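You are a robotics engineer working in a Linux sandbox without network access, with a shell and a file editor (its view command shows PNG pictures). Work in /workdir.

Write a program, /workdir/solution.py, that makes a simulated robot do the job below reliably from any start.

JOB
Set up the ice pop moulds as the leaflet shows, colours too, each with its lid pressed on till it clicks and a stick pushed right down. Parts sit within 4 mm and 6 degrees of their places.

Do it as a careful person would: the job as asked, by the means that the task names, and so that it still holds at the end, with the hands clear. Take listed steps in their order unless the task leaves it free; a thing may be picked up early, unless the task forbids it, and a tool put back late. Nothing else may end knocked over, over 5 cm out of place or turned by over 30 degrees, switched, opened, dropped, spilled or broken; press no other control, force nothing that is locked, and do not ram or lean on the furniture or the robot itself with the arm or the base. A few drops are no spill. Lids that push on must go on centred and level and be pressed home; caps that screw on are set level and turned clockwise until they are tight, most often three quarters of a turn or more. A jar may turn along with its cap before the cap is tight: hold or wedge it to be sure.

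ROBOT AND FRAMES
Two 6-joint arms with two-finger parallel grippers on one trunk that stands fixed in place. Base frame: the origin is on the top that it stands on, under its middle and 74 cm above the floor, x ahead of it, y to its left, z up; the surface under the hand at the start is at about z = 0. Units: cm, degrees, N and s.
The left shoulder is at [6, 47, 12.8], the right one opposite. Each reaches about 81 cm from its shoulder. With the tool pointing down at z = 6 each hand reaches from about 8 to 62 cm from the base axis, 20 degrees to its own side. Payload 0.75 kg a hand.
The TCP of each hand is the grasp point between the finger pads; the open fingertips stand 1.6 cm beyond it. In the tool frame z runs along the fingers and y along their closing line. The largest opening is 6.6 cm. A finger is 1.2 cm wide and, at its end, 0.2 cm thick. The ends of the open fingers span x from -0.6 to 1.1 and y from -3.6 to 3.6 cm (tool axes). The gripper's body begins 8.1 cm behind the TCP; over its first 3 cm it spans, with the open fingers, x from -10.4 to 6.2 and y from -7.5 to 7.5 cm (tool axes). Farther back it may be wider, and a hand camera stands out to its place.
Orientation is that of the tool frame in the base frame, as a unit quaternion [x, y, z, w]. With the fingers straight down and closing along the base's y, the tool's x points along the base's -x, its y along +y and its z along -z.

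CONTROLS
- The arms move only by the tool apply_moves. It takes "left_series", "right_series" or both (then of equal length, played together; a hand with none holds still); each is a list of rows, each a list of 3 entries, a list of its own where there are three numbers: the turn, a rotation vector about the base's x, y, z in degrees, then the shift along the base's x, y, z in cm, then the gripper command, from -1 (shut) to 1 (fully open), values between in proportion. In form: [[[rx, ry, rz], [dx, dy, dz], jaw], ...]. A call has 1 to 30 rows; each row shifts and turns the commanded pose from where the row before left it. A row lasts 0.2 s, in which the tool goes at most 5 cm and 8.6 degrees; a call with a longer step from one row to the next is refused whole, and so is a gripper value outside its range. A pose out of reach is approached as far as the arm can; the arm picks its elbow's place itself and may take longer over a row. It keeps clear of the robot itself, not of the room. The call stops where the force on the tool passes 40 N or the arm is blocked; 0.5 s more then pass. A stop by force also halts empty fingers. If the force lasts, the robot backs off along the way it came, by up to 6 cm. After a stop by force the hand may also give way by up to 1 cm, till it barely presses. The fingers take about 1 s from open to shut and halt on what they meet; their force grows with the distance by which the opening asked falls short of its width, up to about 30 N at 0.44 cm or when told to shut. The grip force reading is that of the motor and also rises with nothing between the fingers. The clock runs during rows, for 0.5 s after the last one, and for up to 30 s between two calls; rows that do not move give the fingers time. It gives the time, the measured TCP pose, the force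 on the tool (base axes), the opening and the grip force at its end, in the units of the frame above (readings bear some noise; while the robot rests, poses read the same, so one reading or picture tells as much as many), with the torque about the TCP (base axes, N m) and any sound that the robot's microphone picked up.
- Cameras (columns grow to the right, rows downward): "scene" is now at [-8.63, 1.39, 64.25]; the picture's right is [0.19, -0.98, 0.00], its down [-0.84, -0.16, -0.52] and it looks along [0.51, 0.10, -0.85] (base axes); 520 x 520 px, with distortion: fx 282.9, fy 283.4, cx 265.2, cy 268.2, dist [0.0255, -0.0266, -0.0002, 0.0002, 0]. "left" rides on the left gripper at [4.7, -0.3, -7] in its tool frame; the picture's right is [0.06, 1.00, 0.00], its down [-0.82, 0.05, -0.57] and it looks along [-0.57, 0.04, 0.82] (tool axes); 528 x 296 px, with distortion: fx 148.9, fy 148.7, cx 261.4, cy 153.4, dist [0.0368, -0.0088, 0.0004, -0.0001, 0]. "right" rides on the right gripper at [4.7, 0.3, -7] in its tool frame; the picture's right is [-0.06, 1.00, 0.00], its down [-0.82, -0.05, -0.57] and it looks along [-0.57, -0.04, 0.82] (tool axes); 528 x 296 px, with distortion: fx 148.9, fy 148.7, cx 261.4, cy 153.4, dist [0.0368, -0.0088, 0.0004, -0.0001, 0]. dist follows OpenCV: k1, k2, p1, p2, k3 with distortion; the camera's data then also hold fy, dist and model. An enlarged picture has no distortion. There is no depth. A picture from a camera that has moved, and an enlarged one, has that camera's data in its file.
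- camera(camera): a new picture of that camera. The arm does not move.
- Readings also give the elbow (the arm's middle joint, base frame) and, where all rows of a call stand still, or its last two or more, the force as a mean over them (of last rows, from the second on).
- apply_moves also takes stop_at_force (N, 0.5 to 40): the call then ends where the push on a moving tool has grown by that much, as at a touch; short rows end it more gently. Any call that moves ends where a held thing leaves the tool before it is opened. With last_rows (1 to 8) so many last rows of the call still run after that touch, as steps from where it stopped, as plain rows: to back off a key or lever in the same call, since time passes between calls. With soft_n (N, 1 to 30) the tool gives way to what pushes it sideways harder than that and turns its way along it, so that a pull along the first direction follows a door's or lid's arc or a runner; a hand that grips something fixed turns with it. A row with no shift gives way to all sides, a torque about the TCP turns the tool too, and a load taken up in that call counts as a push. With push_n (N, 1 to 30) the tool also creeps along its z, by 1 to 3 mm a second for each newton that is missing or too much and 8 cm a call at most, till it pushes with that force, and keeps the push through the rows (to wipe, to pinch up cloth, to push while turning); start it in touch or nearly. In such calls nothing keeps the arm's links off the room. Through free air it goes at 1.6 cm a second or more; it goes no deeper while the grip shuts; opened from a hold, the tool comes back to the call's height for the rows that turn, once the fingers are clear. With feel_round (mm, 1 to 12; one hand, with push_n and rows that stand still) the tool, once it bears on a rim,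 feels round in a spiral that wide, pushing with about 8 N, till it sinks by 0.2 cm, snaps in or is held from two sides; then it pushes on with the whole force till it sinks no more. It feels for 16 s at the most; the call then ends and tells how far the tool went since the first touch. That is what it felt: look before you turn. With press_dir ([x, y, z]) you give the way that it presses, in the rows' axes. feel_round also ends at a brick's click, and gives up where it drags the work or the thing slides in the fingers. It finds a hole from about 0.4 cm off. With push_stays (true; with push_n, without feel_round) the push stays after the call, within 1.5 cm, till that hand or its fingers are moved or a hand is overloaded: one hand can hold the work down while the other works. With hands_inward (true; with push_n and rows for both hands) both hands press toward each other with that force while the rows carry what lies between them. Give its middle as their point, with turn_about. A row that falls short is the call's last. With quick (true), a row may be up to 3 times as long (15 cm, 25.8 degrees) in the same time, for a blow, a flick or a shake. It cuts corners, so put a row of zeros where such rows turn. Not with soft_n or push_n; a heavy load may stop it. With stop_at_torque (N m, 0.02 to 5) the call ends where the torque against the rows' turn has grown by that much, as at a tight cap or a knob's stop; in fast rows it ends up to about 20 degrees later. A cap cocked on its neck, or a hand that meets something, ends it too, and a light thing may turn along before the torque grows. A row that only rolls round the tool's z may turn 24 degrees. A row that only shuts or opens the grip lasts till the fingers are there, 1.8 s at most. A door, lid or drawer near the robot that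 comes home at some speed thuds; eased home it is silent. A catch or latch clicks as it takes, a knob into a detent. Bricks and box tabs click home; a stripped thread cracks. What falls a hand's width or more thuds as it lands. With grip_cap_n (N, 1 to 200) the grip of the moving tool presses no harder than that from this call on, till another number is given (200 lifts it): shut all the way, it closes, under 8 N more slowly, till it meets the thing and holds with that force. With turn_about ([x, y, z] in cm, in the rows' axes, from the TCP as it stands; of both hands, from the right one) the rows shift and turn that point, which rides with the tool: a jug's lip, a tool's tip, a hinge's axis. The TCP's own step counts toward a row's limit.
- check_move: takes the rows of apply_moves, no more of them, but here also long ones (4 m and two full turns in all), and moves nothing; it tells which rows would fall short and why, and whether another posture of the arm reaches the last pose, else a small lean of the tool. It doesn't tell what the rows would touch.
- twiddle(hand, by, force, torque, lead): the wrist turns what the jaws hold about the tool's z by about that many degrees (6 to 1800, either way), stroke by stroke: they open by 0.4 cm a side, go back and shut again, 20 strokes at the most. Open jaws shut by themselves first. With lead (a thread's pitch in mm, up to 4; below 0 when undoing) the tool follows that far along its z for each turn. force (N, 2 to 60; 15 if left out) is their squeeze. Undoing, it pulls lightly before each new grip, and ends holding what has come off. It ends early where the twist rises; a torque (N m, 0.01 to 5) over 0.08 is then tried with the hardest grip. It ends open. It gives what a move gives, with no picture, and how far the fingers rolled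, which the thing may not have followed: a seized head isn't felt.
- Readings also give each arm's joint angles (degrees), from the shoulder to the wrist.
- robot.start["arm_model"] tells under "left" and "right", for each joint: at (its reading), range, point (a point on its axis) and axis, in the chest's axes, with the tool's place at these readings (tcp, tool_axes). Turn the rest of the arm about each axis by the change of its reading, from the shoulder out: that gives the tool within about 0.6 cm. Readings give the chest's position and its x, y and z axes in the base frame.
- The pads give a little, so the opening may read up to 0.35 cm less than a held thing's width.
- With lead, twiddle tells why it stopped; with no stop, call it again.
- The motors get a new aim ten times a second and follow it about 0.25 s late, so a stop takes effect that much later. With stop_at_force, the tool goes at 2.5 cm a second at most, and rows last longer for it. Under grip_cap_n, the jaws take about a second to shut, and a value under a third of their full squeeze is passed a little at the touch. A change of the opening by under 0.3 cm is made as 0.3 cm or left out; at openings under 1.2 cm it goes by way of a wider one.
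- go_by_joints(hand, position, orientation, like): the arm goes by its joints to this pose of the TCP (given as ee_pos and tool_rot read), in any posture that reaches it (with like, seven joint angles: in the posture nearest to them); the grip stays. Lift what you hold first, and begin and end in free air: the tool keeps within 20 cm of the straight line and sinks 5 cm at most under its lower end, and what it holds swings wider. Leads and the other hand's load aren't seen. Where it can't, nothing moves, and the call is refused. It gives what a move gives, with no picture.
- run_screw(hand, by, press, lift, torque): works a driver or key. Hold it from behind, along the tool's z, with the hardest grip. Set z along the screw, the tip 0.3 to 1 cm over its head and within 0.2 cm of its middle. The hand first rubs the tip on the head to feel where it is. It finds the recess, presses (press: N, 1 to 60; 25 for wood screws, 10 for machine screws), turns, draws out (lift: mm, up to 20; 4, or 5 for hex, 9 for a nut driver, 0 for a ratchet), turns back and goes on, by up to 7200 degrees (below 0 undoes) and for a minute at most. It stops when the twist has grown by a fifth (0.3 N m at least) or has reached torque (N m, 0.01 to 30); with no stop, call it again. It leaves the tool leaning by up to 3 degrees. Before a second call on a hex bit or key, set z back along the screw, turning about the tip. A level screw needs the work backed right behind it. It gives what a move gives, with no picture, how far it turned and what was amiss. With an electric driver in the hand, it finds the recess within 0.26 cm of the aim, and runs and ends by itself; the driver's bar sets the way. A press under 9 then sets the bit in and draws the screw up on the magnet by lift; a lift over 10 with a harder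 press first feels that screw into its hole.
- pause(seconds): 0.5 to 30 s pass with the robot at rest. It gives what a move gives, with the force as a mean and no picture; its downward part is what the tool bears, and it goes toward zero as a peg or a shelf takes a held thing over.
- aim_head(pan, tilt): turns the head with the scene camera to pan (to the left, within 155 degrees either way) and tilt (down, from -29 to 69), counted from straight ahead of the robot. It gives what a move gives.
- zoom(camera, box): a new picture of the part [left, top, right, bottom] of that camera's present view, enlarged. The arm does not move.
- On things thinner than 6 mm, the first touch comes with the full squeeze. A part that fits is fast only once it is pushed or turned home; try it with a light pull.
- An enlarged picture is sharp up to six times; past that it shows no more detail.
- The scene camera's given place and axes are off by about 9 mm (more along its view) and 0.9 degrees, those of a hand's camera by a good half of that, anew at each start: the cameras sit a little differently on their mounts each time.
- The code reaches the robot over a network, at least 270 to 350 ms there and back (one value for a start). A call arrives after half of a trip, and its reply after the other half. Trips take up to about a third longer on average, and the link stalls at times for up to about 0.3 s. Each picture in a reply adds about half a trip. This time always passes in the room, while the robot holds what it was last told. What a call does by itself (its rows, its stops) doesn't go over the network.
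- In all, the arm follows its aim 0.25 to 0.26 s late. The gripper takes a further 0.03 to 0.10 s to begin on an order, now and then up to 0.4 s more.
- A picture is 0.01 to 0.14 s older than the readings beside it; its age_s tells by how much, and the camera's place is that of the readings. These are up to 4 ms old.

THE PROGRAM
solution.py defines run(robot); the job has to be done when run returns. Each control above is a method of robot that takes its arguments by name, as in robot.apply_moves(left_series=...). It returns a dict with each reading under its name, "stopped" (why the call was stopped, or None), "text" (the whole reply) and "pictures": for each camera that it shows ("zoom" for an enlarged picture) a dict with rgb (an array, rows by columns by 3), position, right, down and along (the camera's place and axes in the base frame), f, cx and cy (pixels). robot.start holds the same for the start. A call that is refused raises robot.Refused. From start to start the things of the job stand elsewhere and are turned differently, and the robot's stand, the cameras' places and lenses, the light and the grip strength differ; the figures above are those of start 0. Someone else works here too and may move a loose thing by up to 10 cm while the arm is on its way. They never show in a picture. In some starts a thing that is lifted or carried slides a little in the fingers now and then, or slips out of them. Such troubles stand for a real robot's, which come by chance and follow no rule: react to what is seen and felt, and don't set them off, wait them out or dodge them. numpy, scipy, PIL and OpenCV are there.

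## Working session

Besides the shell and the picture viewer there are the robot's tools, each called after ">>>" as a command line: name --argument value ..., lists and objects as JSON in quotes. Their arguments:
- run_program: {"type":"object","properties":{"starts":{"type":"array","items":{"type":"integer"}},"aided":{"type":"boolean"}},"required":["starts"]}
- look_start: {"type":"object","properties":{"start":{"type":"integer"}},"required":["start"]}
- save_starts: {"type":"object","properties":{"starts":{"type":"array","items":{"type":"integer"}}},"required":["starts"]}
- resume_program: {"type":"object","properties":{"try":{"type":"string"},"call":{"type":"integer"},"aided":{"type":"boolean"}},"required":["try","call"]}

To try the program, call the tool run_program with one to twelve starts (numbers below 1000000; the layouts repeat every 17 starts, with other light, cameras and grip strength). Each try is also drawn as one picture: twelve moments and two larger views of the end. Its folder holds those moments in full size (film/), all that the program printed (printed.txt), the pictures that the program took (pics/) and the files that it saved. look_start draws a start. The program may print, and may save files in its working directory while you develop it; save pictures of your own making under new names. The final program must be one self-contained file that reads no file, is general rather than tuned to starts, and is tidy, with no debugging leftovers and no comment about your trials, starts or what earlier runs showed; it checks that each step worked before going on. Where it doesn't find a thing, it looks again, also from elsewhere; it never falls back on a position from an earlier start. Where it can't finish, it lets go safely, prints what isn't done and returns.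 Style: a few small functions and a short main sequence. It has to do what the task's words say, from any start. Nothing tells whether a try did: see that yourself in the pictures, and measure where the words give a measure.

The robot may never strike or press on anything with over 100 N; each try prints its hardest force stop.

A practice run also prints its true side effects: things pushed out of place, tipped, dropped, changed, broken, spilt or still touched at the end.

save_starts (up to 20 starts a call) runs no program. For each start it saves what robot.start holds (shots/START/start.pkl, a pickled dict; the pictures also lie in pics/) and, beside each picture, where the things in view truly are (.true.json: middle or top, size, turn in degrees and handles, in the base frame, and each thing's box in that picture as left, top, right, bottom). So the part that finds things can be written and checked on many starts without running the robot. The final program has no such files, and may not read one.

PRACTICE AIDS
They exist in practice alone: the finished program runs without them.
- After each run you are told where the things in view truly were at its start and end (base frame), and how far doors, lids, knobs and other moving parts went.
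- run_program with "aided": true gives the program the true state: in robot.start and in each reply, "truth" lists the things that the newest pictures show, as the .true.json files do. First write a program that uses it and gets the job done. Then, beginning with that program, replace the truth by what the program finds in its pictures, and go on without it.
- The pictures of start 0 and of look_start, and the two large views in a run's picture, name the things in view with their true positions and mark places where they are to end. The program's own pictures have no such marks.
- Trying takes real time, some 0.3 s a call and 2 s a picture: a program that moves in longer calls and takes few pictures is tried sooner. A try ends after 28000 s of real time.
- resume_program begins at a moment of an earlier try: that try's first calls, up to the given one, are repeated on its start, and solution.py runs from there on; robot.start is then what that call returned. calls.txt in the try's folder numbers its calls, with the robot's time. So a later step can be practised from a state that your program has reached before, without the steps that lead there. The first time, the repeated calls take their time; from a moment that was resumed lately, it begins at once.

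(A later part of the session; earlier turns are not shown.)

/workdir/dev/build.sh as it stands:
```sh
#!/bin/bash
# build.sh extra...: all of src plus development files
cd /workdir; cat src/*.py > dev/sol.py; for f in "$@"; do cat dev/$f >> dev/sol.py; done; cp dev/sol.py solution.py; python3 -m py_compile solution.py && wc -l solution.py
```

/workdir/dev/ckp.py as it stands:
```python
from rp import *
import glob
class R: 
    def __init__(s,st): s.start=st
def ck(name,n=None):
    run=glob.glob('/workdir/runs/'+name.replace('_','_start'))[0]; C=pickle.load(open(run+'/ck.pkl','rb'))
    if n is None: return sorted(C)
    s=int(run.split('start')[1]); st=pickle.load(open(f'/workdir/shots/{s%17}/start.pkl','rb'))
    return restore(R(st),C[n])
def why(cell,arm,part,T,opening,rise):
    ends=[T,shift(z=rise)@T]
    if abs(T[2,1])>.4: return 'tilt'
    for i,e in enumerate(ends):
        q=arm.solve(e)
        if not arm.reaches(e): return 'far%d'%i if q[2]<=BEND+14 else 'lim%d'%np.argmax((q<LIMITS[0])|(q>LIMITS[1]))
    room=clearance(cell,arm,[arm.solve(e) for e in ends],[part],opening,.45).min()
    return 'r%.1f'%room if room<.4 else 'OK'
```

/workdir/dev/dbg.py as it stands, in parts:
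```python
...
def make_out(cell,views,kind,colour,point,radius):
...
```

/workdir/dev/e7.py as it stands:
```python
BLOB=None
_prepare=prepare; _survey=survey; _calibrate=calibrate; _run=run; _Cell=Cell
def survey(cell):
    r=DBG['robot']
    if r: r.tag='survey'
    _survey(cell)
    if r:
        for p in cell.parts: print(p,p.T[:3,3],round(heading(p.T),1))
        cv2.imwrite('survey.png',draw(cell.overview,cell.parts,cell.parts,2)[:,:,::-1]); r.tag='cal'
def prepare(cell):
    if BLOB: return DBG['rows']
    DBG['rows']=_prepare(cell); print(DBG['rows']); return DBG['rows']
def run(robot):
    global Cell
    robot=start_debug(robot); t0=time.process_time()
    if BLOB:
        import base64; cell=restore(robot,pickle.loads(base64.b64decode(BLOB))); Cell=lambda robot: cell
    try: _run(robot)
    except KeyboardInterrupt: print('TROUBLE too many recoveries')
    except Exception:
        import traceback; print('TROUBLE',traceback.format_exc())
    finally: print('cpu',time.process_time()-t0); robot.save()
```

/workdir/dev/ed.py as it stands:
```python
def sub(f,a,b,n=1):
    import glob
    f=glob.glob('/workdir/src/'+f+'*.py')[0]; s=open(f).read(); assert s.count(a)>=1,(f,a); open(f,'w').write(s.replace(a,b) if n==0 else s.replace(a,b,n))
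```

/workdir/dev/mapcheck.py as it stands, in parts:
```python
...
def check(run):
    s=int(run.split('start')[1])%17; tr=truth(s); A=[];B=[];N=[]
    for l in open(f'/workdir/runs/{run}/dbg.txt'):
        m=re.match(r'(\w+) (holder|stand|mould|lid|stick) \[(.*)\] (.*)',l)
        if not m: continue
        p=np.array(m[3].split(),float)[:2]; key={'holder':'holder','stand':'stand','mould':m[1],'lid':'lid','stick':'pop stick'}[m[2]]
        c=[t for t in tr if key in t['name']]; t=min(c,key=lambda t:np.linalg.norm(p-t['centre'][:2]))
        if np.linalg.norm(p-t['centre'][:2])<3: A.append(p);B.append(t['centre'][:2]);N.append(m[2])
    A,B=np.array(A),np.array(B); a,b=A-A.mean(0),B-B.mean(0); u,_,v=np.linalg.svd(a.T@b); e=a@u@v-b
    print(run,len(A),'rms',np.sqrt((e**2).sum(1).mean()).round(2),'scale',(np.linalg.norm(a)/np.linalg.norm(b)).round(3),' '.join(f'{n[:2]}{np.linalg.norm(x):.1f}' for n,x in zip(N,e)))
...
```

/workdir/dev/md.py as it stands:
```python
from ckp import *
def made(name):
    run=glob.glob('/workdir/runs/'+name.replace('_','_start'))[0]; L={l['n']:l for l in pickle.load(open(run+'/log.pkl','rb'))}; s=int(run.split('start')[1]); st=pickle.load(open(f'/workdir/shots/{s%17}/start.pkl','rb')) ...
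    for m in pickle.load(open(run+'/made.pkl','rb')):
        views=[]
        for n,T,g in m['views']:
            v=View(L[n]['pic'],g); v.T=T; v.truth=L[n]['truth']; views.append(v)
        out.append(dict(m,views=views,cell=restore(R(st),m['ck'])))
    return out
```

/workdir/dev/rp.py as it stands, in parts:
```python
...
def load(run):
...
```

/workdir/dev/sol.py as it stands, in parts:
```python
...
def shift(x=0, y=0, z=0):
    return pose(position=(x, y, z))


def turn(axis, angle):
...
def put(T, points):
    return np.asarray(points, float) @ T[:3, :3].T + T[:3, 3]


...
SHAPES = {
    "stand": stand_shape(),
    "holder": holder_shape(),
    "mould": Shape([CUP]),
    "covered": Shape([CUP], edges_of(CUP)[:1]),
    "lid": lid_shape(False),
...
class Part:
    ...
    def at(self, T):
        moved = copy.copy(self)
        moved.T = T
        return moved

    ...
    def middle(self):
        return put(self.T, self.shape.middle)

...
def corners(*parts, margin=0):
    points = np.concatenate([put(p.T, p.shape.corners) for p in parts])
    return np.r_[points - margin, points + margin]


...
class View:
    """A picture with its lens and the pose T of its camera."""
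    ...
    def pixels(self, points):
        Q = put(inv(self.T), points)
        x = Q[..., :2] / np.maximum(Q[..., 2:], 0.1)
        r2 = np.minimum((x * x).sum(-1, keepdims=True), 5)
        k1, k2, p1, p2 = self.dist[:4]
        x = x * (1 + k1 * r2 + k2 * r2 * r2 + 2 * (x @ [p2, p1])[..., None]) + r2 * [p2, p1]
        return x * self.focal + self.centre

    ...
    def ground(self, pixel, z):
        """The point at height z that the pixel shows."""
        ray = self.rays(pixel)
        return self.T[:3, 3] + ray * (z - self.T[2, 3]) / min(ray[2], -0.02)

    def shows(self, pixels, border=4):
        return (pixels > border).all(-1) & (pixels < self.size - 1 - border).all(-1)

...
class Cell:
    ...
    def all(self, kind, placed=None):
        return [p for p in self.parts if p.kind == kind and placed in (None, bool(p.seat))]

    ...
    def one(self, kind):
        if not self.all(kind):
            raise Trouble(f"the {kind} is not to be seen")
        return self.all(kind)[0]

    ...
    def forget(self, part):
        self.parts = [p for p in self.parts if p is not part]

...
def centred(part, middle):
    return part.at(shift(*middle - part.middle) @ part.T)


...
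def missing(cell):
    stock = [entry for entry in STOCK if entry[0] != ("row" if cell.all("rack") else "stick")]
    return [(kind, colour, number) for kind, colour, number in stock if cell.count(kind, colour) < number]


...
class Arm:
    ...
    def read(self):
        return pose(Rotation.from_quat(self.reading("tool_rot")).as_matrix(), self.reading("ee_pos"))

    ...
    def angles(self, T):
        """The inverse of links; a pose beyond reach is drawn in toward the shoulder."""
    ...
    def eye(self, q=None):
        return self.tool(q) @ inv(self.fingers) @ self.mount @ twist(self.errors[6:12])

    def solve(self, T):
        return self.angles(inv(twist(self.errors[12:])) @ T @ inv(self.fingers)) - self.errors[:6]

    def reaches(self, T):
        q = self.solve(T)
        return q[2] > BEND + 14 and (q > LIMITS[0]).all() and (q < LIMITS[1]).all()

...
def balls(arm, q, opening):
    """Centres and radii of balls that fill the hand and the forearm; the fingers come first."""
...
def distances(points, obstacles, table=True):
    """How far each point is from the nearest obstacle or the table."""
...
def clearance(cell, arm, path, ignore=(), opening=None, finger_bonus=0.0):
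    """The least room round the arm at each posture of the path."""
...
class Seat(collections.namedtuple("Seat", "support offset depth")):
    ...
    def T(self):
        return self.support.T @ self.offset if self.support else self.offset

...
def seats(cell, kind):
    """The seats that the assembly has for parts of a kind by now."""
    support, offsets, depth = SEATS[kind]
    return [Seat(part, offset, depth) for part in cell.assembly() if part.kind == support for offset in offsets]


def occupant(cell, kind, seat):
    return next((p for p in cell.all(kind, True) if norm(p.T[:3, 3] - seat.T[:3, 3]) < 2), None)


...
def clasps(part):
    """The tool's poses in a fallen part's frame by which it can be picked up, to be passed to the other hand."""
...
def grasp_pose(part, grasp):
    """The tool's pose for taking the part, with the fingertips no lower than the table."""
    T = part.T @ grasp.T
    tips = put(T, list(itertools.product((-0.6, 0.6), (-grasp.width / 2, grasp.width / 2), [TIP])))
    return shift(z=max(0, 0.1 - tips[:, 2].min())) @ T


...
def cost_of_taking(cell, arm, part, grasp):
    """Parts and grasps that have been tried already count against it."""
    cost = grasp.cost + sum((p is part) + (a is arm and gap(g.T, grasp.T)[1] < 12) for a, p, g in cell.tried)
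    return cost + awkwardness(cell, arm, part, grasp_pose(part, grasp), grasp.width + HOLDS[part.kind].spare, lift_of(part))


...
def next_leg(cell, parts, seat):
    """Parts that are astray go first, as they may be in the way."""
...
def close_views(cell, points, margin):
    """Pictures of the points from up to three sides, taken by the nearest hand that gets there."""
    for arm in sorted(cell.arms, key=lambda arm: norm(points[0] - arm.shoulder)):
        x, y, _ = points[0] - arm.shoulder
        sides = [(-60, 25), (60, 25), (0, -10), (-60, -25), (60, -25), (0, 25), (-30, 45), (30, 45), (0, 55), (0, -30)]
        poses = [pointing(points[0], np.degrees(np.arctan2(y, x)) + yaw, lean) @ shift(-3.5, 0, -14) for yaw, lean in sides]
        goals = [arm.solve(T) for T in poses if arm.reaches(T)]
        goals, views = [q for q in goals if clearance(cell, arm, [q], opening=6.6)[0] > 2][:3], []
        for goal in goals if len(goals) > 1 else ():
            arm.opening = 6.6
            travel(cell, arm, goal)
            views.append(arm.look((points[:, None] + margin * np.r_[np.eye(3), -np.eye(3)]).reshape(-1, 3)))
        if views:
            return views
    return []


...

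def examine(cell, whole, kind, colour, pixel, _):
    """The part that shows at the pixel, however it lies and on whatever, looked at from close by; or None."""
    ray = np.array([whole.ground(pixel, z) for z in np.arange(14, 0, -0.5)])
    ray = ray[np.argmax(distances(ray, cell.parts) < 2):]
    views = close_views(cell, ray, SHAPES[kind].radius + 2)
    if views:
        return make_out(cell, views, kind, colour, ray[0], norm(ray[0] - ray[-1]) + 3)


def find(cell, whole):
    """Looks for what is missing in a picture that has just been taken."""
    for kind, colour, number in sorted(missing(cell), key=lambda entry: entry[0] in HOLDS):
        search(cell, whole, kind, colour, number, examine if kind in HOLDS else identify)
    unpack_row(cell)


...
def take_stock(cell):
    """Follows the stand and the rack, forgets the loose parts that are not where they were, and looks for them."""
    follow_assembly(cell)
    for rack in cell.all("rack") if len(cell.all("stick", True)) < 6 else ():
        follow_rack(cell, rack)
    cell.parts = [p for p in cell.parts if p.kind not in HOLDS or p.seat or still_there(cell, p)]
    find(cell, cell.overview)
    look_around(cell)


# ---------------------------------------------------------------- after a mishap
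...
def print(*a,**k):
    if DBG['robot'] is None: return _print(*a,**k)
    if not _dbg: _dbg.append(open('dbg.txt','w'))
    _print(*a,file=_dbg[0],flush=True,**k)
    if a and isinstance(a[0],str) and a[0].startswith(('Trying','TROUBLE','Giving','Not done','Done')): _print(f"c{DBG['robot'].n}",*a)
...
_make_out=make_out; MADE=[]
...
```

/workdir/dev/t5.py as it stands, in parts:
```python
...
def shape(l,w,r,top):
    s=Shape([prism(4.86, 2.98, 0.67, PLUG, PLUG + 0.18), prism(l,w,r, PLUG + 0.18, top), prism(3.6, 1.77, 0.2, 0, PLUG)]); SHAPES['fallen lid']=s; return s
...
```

View /workdir/dev/a.png

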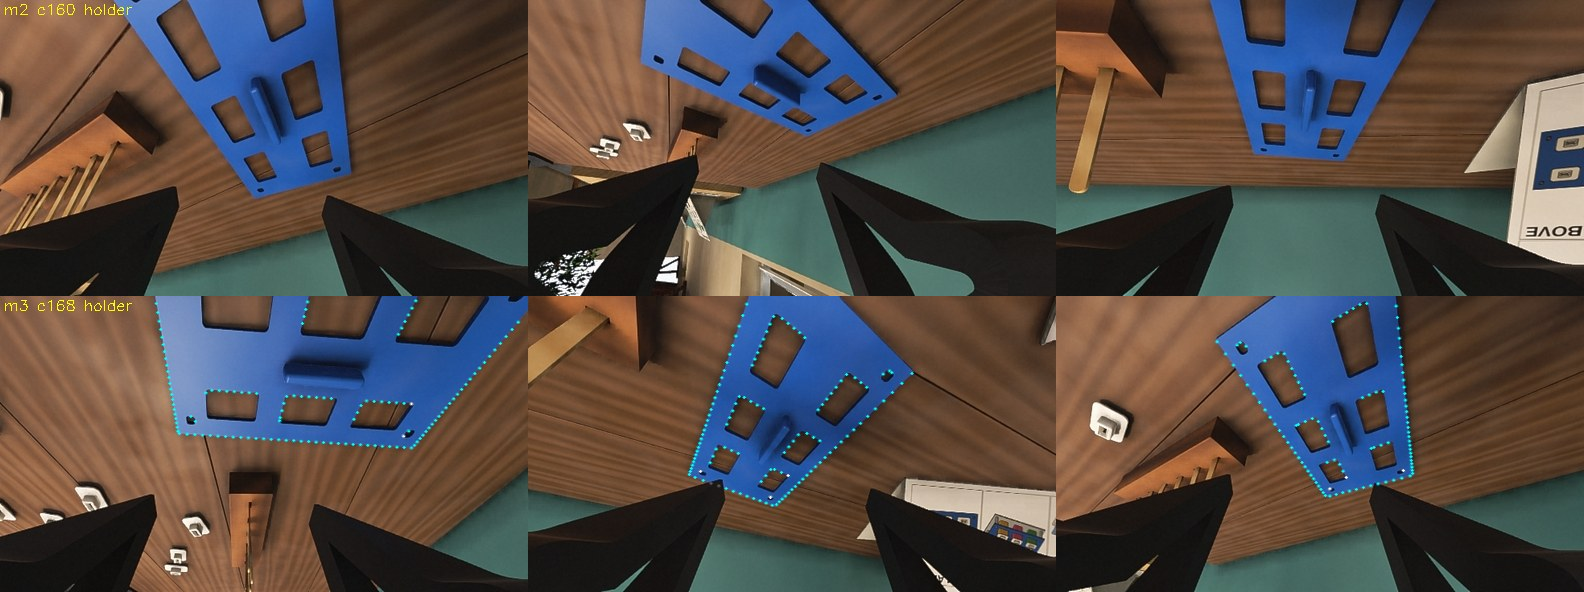

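```bash
cd /workdir/dev; cat > t9.py <<'E'
from md import *
for name in sys.argv[1:]:
    run=glob.glob('/workdir/runs/'+name.replace('_','_start'))[0]; L=pickle.load(open(run+'/log.pkl','rb')); cell=ck(name,ck(name)[0]); h=cell.one('holder'); cell.forget(h); c=[]
    for l in L:
        if l['tag']=='cal' and l['cam']!='scene' and not l['box']:
            arm=cell.arms[l['cam']=='right']; v=View(l['pic'],cell.gains[l['cam']],l['cam']); v.T=arm.eye(arm.angles(v.read@inv(arm.mount)))
            u=v.pixels(corners(h))
            if v.shows(u).all(): c.append((norm(v.T[:3,3]-h.middle),v))
    c=sorted(c,key=lambda c:c[0])[:3]; print(name,[round(d) for d,v in c],h.middle)
    if len(c)>1: sol._make_out(cell,[v for d,v in c],'holder','blue',h.middle+[2,1,.5],4.5)
E
python3 t9.py 025_242 025_303 025_306 025_307 025_308 025_309
```

```text
025_242 [32, 33, 33] [50.18  6.33  1.2 ]
   made out blue holder 376 0.93 [50.14  6.33  1.22] [ 0. -0.  1.] 0
025_303 [37, 38, 38] [54.92 -1.09  1.2 ]
   made out blue holder 228 0.93 [54.85 -1.12  1.26] [ 0. -0.  1.] 0
025_306 [29, 30, 32] [44.55 13.34  1.2 ]
   made out blue holder 440 0.95 [44.53 13.31  1.26] [ 0. -0.  1.] 0
025_307 [34, 34, 35] [49.76  0.46  1.2 ]
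   made out blue holder 329 0.92 [49.72  0.46  1.21] [ 0.01 -0.    1.  ] 0
025_308 [36, 36, 36] [53.22 -3.94  1.2 ]
   made out blue holder 227 0.93 [53.22 -3.98  1.22] [ 0.   -0.01  1.  ] 0
025_309 [31, 31, 33] [40.65  4.71  1.2 ]
   made out blue holder 519 0.97 [40.65  4.72  1.24] [0. 0. 1.] 0
```

```bash
cd /workdir/dev; python3 - <<'E'
from ed import sub
sub('i_','''    for arm in sorted(cell.arms, key=lambda arm: norm(points[0] - arm.shoulder)):
''','''    back = max(14, 1.7 * margin)
    for arm in sorted(cell.arms, key=lambda arm: norm(points[0] - arm.shoulder)):
''')
sub('i_','@ shift(-3.5, 0, -14) for','@ shift(back / 2 - 9, 0, -back) for')
sub('i_','''def examine(cell, whole, kind, colour, pixel, _):
    """The part that shows at the pixel, however it lies and on whatever, looked at from close by; or None."""
    ray = np.array([whole.ground(pixel, z) for z in np.arange(14, 0, -0.5)])
    ray = ray[np.argmax(distances(ray, cell.parts) < 2):]
    views = close_views(cell, ray, SHAPES[kind].radius + 2)
    if views:
        return make_out(cell, views, kind, colour, ray[0], norm(ray[0] - ray[-1]) + 3)
''','''def trace(cell, kind, colour, point_at):
    """The part at which a line, given as its point at each height, comes down; looked at from close by."""
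    line = np.array([point_at(z) for z in np.arange(14, 0, -0.5)])
    line = line[np.argmax(distances(line, cell.parts) < 2):]
    views = close_views(cell, line, SHAPES[kind].radius + 2)
    return make_out(cell, views, kind, colour, line[0], norm(line[0] - line[-1]) + 3) if views else None


def examine(cell, whole, kind, colour, pixel, _):
    """The part that shows at the pixel, however it lies and on whatever; or None."""
    return trace(cell, kind, colour, functools.partial(whole.ground, pixel))


def look_below(cell, lost):
    """Looks for a part, if it is missing, under the place where it was last known to be."""
    if any(entry[:2] == (lost.kind, lost.colour) for entry in missing(cell)):
        part = trace(cell, lost.kind, lost.colour, lambda z: [*lost.middle[:2], z])
        cell.parts += [part] if part else []
''')
sub('i_','''    find(cell, cell.overview)
''','''    find(cell, cell.overview)
    for _, part, _ in cell.tried[-1:]:
        look_below(cell, part)
''')
E
./build.sh dbg.py e7.py; tail -8 ../runs/025_start*/dbg.txt | grep "still there" | awk '{printf "%s/%s ",$5,$6}'; cat > mc.py <<'E'
from ckp import *
import time
rng=np.random.default_rng(int(sys.argv[2]) if len(sys.argv)>2 else 0); kind=sys.argv[1]; tot=bad=0; tmax=0
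runs={}
for r in sorted(glob.glob('/workdir/runs/02[2-5]_*')):
    if 'Done' in open(r+'/dbg.txt').read(): runs[int(r.split('start')[1])%17]=r.split('/')[-1].replace('start','')
for lay,name in sorted(runs.items()):
    run=glob.glob('/workdir/runs/'+name.replace('_','_start'))[0]
    ns=[int(l.split(' c ')[1].split()[0]) for l in open(run+'/dbg.txt') if l.startswith('CARRY') and kind in l]; res=''
    for n in [ns[0],ns[2],ns[-2],ns[-1],ns[-1],ns[-1]]:
        cell=ck(name,n); free=[s for s in seats(cell,kind) if not occupant(cell,kind,s)]
        seat=max(free,key=lambda s:norm(s.T[:3,3]-cell.arms[kind!='mould'].shoulder)); loose=cell.all(kind,False); part=loose[rng.integers(len(loose))] if loose else None
        if not part: continue
        a=part.T[:2,3].copy()
        for _ in range(100):
            xy=a+(seat.T[:2,3]-a)*rng.uniform(0,1)+rng.normal(size=2)*6
            R={'lid':turn('x',180),'mould':turn('x',88),'stick':turn('x',90)}[kind]
            q=centred(part.at(turn('z',rng.uniform(0,360))@R),np.r_[xy,0]); q.T=shift(z=-corners(q)[:,2].min())@q.T
            pts=put(q.T,np.linspace([0,0,0],[0,0,q.shape.corners[:,2].max()],8)); w={'lid':2,'mould':2.2,'stick':.5}[kind]
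            if distances(pts,[p for p in cell.parts+cell.fixtures if p is not part],False).min()>w and xy[0]>2: break
        part.T=q.T; part.astray=True; t=time.process_time(); tot+=1
        try: leg=next_leg(cell,[part],seat); res+=' ok'
        except Trouble:
            bad+=1; can=[a.name[0] for a in cell.arms if any(cost_of_taking(cell,a,part,c)<np.inf for c in clasps(part))]
            res+=f" [{len(free)} free, can {can}, at {xy.round()} near {distances(pts,[p for p in cell.parts+cell.fixtures if p is not part],False).min():.1f}]"
        tmax=max(tmax,time.process_time()-t)
    print(lay,res)
print(bad,tot,tmax)
E
(python3 mc.py stick > /tmp/o1 & python3 mc.py lid > /tmp/o2; python3 mc.py mould >/tmp/o3; wait); cat /tmp/o1; grep -v "ok ok ok ok ok ok" /tmp/o2 /tmp/o3 -h
```

```text
1847 solution.py
0  ok ok ok ok ok ok
1  [6 free, can [], at [58. -4.] near 8.2] ok ok ok ok ok
2  ok ok ok ok ok ok
3  ok ok ok ok ok ok
4  [6 free, can [], at [ 43. -31.] near 4.4] ok ok ok ok ok
5  ok ok ok ok ok ok
6  ok [5 free, can [], at [54.  0.] near 0.7] ok ok ok ok
7  ok ok ok ok ok ok
8  ok ok ok ok ok [1 free, can [], at [26. -4.] near 2.8]
9  ok [5 free, can [], at [54.  1.] near 0.9] [2 free, can [], at [56. -1.] near 2.1] ok ok ok
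10  ok [4 free, can [], at [42. -3.] near 1.5] ok ok ok ok
11  ok ok ok ok ok ok
12  [6 free, can [], at [30. -2.] near 2.5] ok ok ok ok ok
13  ok ok [2 free, can [], at [ 34. -24.] near 0.9] ok ok ok
14  ok ok ok ok ok ok
15  ok [4 free, can [], at [32.  5.] near 3.4] ok ok ok ok
16  ok ok ok ok ok ok
10 102 0.3533235880000021
0  ok ok ok ok ok [1 free, can ['l', 'r'], at [17. -1.] near 2.7]
3  [6 free, can ['r'], at [ 5. -7.] near 2.9] ok ok ok ok ok
5  ok [4 free, can ['r'], at [22.  0.] near 2.7] ok ok ok ok
6  [6 free, can ['l'], at [29. 32.] near 2.8] ok ok ok ok ok
7  ok [4 free, can ['r'], at [ 15. -12.] near 3.2] ok ok ok ok
10  ok [4 free, can ['r'], at [ 31. -24.] near 2.3] [2 free, can ['l', 'r'], at [22. -4.] near 2.4] ok ok ok
11  ok ok ok ok ok [1 free, can [], at [14. -4.] near 2.0]
12  ok ok ok [1 free, can ['r'], at [ 18. -38.] near 2.2] ok ok
15  ok ok ok [1 free, can [], at [17.  5.] near 2.1] [1 free, can ['l', 'r'], at [ 8. -5.] near 3.3] ok
16  [6 free, can ['r'], at [ 39. -44.] near 3.2] [4 free, can ['r'], at [ 9. -7.] near 2.3] ok ok [1 free, can ['r'], at [ 23. -13.] near 2.5] ok
14 102 10.987098073000006
0  [6 free, can [], at [37. 10.] near 3.9] ok ok ok [1 free, can [], at [25. 38.] near 9.2] [1 free, can [], at [18. 25.] near 3.3]
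1  ok ok [2 free, can [], at [20. 17.] near 2.5] ok ok ok
2  [6 free, can [], at [31. 26.] near 2.6] [4 free, can [], at [27. 11.] near 4.4] ok ok ok ok
3  [6 free, can [], at [11. 28.] near 3.7] [4 free, can [], at [11. 16.] near 3.8] ok ok ok ok
5  [6 free, can [], at [40. 36.] near 5.4] ok ok ok ok ok
6  [6 free, can [], at [24. 43.] near 2.2] ok [2 free, can [], at [32. 35.] near 2.3] [1 free, can [], at [24. 30.] near 3.9] ok ok
7  [6 free, can [], at [28. 10.] near 2.3] [4 free, can [], at [34. -4.] near 2.3] ok [1 free, can [], at [27. 11.] near 4.6] ok [1 free, can [], at [16. 10.] near 2.9]
9  ok ok ok ok [1 free, can [], at [24. 23.] near 2.2] ok
13  ok [4 free, can [], at [27. 22.] near 4.1] ok ok ok ok
14  [6 free, can [], at [45. 34.] near 2.6] [4 free, can [], at [28. 27.] near 2.5] ok ok ok ok
15  ok ok ok ok [1 free, can [], at [20.  2.] near 2.9] ok
16  ok [4 free, can [], at [31.  7.] near 3.4] ok ok ok ok
22 102 1.0912404599999999tail: option used in invalid context -- 8
```

```bash
cd /workdir/dev; python3 - <<'E'
s=open('mc.py').read()
s=s.replace('''            res+=f" [{len(free)} free''','''            best=max((clearance(cell,a,[a.solve(T),a.solve(shift(z=4)@T)],[part],c.width+1.6,.45).min(),i,j) for i,a in enumerate(cell.arms) for j,c in enumerate(clasps(part)) for T in [grasp_pose(part,c)] if abs(T[2,1])<.45 and T[2,2]<-.45 and a.reaches(T) and a.reaches(shift(z=4)@T)) if any(a.reaches(grasp_pose(part,c)) and a.reaches(shift(z=4)@grasp_pose(part,c)) and abs((part.T@c.T)[2,1])<.45 and (part.T@c.T)[2,2]<-.45 for a in cell.arms for c in clasps(part)) else None
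            if best:
                a=cell.arms[best[1]]; c=clasps(part)[best[2]]; B,r=balls(a,a.solve(grasp_pose(part,c)),c.width+1.6)
                o=min((p for p in cell.parts+cell.fixtures if p is not part),key=lambda p:(distances(B,[p],False)-r).min()); res+=f" {o.kind}{'S' if o.seat else ''} {best[0]:.1f} ball {np.argmin(distances(B,[o],False)-r)}"
            else: res+=' unreachable'
            res+=f" [{len(free)} free''')
s=s.replace("res+=' ok'","pass").replace("print(lay,res)","res and print(lay,res)")
open('mc.py','w').write(s)
E
(python3 mc.py stick > /tmp/o1 & python3 mc.py mould >/tmp/o3; wait); cat /tmp/o1 /tmp/o3; for f in ../runs/025_start*/dbg.txt; do tail -n 8 $f | grep "still there" | awk '{printf "%s/%s ",$5,$6}'; echo; done
```

```text
1  unreachable [6 free, can [], at [58. -4.] near 8.2]
4  stick -0.0 ball 34 [6 free, can [], at [ 43. -31.] near 4.4]
6  unreachable [5 free, can [], at [54.  0.] near 0.7]
8  holderS 0.2 ball 26 [1 free, can [], at [26. -4.] near 2.8]
9  stick 0.3 ball 34 [5 free, can [], at [54.  1.] near 0.9] unreachable [2 free, can [], at [56. -1.] near 2.1]
10  rack 0.2 ball 2 [4 free, can [], at [42. -3.] near 1.5]
12  holderS -0.5 ball 11 [6 free, can [], at [30. -2.] near 2.5]
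13  rack 0.3 ball 23 [2 free, can [], at [ 34. -24.] near 0.9]
15  holderS 0.0 ball 19 [4 free, can [], at [32.  5.] near 3.4]
10 102 0.3750354420000015
0  holderS 0.3 ball 27 [6 free, can [], at [37. 10.] near 3.9] unreachable [1 free, can [], at [25. 38.] near 9.2] holderS -0.5 ball 4 [1 free, can [], at [18. 25.] near 3.3]
1  holderS -0.2 ball 5 [2 free, can [], at [20. 17.] near 2.5]
2  mould -0.1 ball 20 [6 free, can [], at [31. 26.] near 2.6] holderS 0.2 ball 11 [4 free, can [], at [27. 11.] near 4.4]
3  mould -0.2 ball 6 [6 free, can [], at [11. 28.] near 3.7] holderS -0.8 ball 11 [4 free, can [], at [11. 16.] near 3.8]
5  mould -0.2 ball 5 [6 free, can [], at [40. 36.] near 5.4]
6  unreachable [6 free, can [], at [24. 43.] near 2.2] holderS -0.5 ball 18 [2 free, can [], at [32. 35.] near 2.3] holderS -0.4 ball 25 [1 free, can [], at [24. 30.] near 3.9]
7  mould 0.1 ball 6 [6 free, can [], at [28. 10.] near 2.3] holderS -0.7 ball 11 [4 free, can [], at [34. -4.] near 2.3] holderS 0.4 ball 25 [1 free, can [], at [27. 11.] near 4.6] holderS -0.6 ball 18 [1 free, can [], at [16. 10.] near 2.9]
9  holderS -0.6 ball 18 [1 free, can [], at [24. 23.] near 2.2]
13  holderS 0.3 ball 11 [4 free, can [], at [27. 22.] near 4.1]
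14  mould -0.6 ball 4 [6 free, can [], at [45. 34.] near 2.6] mould -1.1 ball 9 [4 free, can [], at [28. 27.] near 2.5]
15  holderS -0.1 ball 18 [1 free, can [], at [20.  2.] near 2.9]
16  holderS -0.6 ball 4 [4 free, can [], at [31.  7.] near 3.4]
22 102 1.0368729470000009
0.97/44 1.0/42 1.0/39 0.97/42 0.97/40 0.99/38 
0.91/45 0.98/45 1.0/44 0.97/46 0.93/42 0.97/45 
0.94/43 0.89/44 0.98/42 0.92/36 0.9/42 0.82/39 
0.92/42 0.97/43 0.97/40 0.88/45 0.97/41 1.0/43 
0.97/44 0.97/43 1.0/44 1.0/41 0.99/45 1.0/44 
1.0/47 0.97/46 1.0/45 1.0/44 1.0/46 1.0/43 
0.99/46 1.0/45 0.99/43 0.98/41 0.98/42 1.0/39 
1.0/43 1.0/41 1.0/42 1.0/40 1.0/42 0.99/39 
```

```bash
cd /workdir; ls; ls src dev bak; wc -l src/*.py; cat dev/build.sh
```

```text
__pycache__
bak
dev
pics
runs
shots
solution.py
src
start0
bak:
src_014
src_017
src_021
src_022
src_023
src_024

dev:
a.png
b.png
b0.py
base0.py
build.sh
cal.pkl
cal1.py
cal2.py
cal3.py
cal4.py
ckp.py
dbg.py
df.py
dimfit.py
e2.py
e3.py
e4.py
e5.py
e6.py
e7.py
ed.py
fake.py
fin.py
fm.py
g1.py
g2.py
g3.py
g4.py
lf.py
lint.py
m0.png
m1.png
mapcheck.py
mc.py
md.py
mont.py
mv.py
mvs.py
reach.py
resume.py
rp.py
s1.py
s10.py
s11.py
s12.py
s13.py
s14.py
s15.py
s16.py
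s17.py
s18.py
s2.py
s3.py
s4.py
s5.py
s6.py
s7.py
s8.py
s9.py
show.py
sol.py
sol021.py
t1.py
t2.py
t3.py
t4.py
t5.py
t6.py
t7.py
t8.py
t9.py
tr.py
vis.py

src:
a_geom.py
b_shapes.py
c_vision.py
d_cell.py
e_arm.py
f_travel.py
g_plan.py
h_hands.py
i_job.py
   77 src/a_geom.py
  127 src/b_shapes.py
  226 src/c_vision.py
  205 src/d_cell.py
  191 src/e_arm.py
  150 src/f_travel.py
  175 src/g_plan.py
  270 src/h_hands.py
  287 src/i_job.py
 1708 total
#!/bin/bash
# build.sh extra...: all of src plus development files
cd /workdir; cat src/*.py > dev/sol.py; for f in "$@"; do cat dev/$f >> dev/sol.py; done; cp dev/sol.py solution.py; python3 -m py_compile solution.py && wc -l solution.py
```

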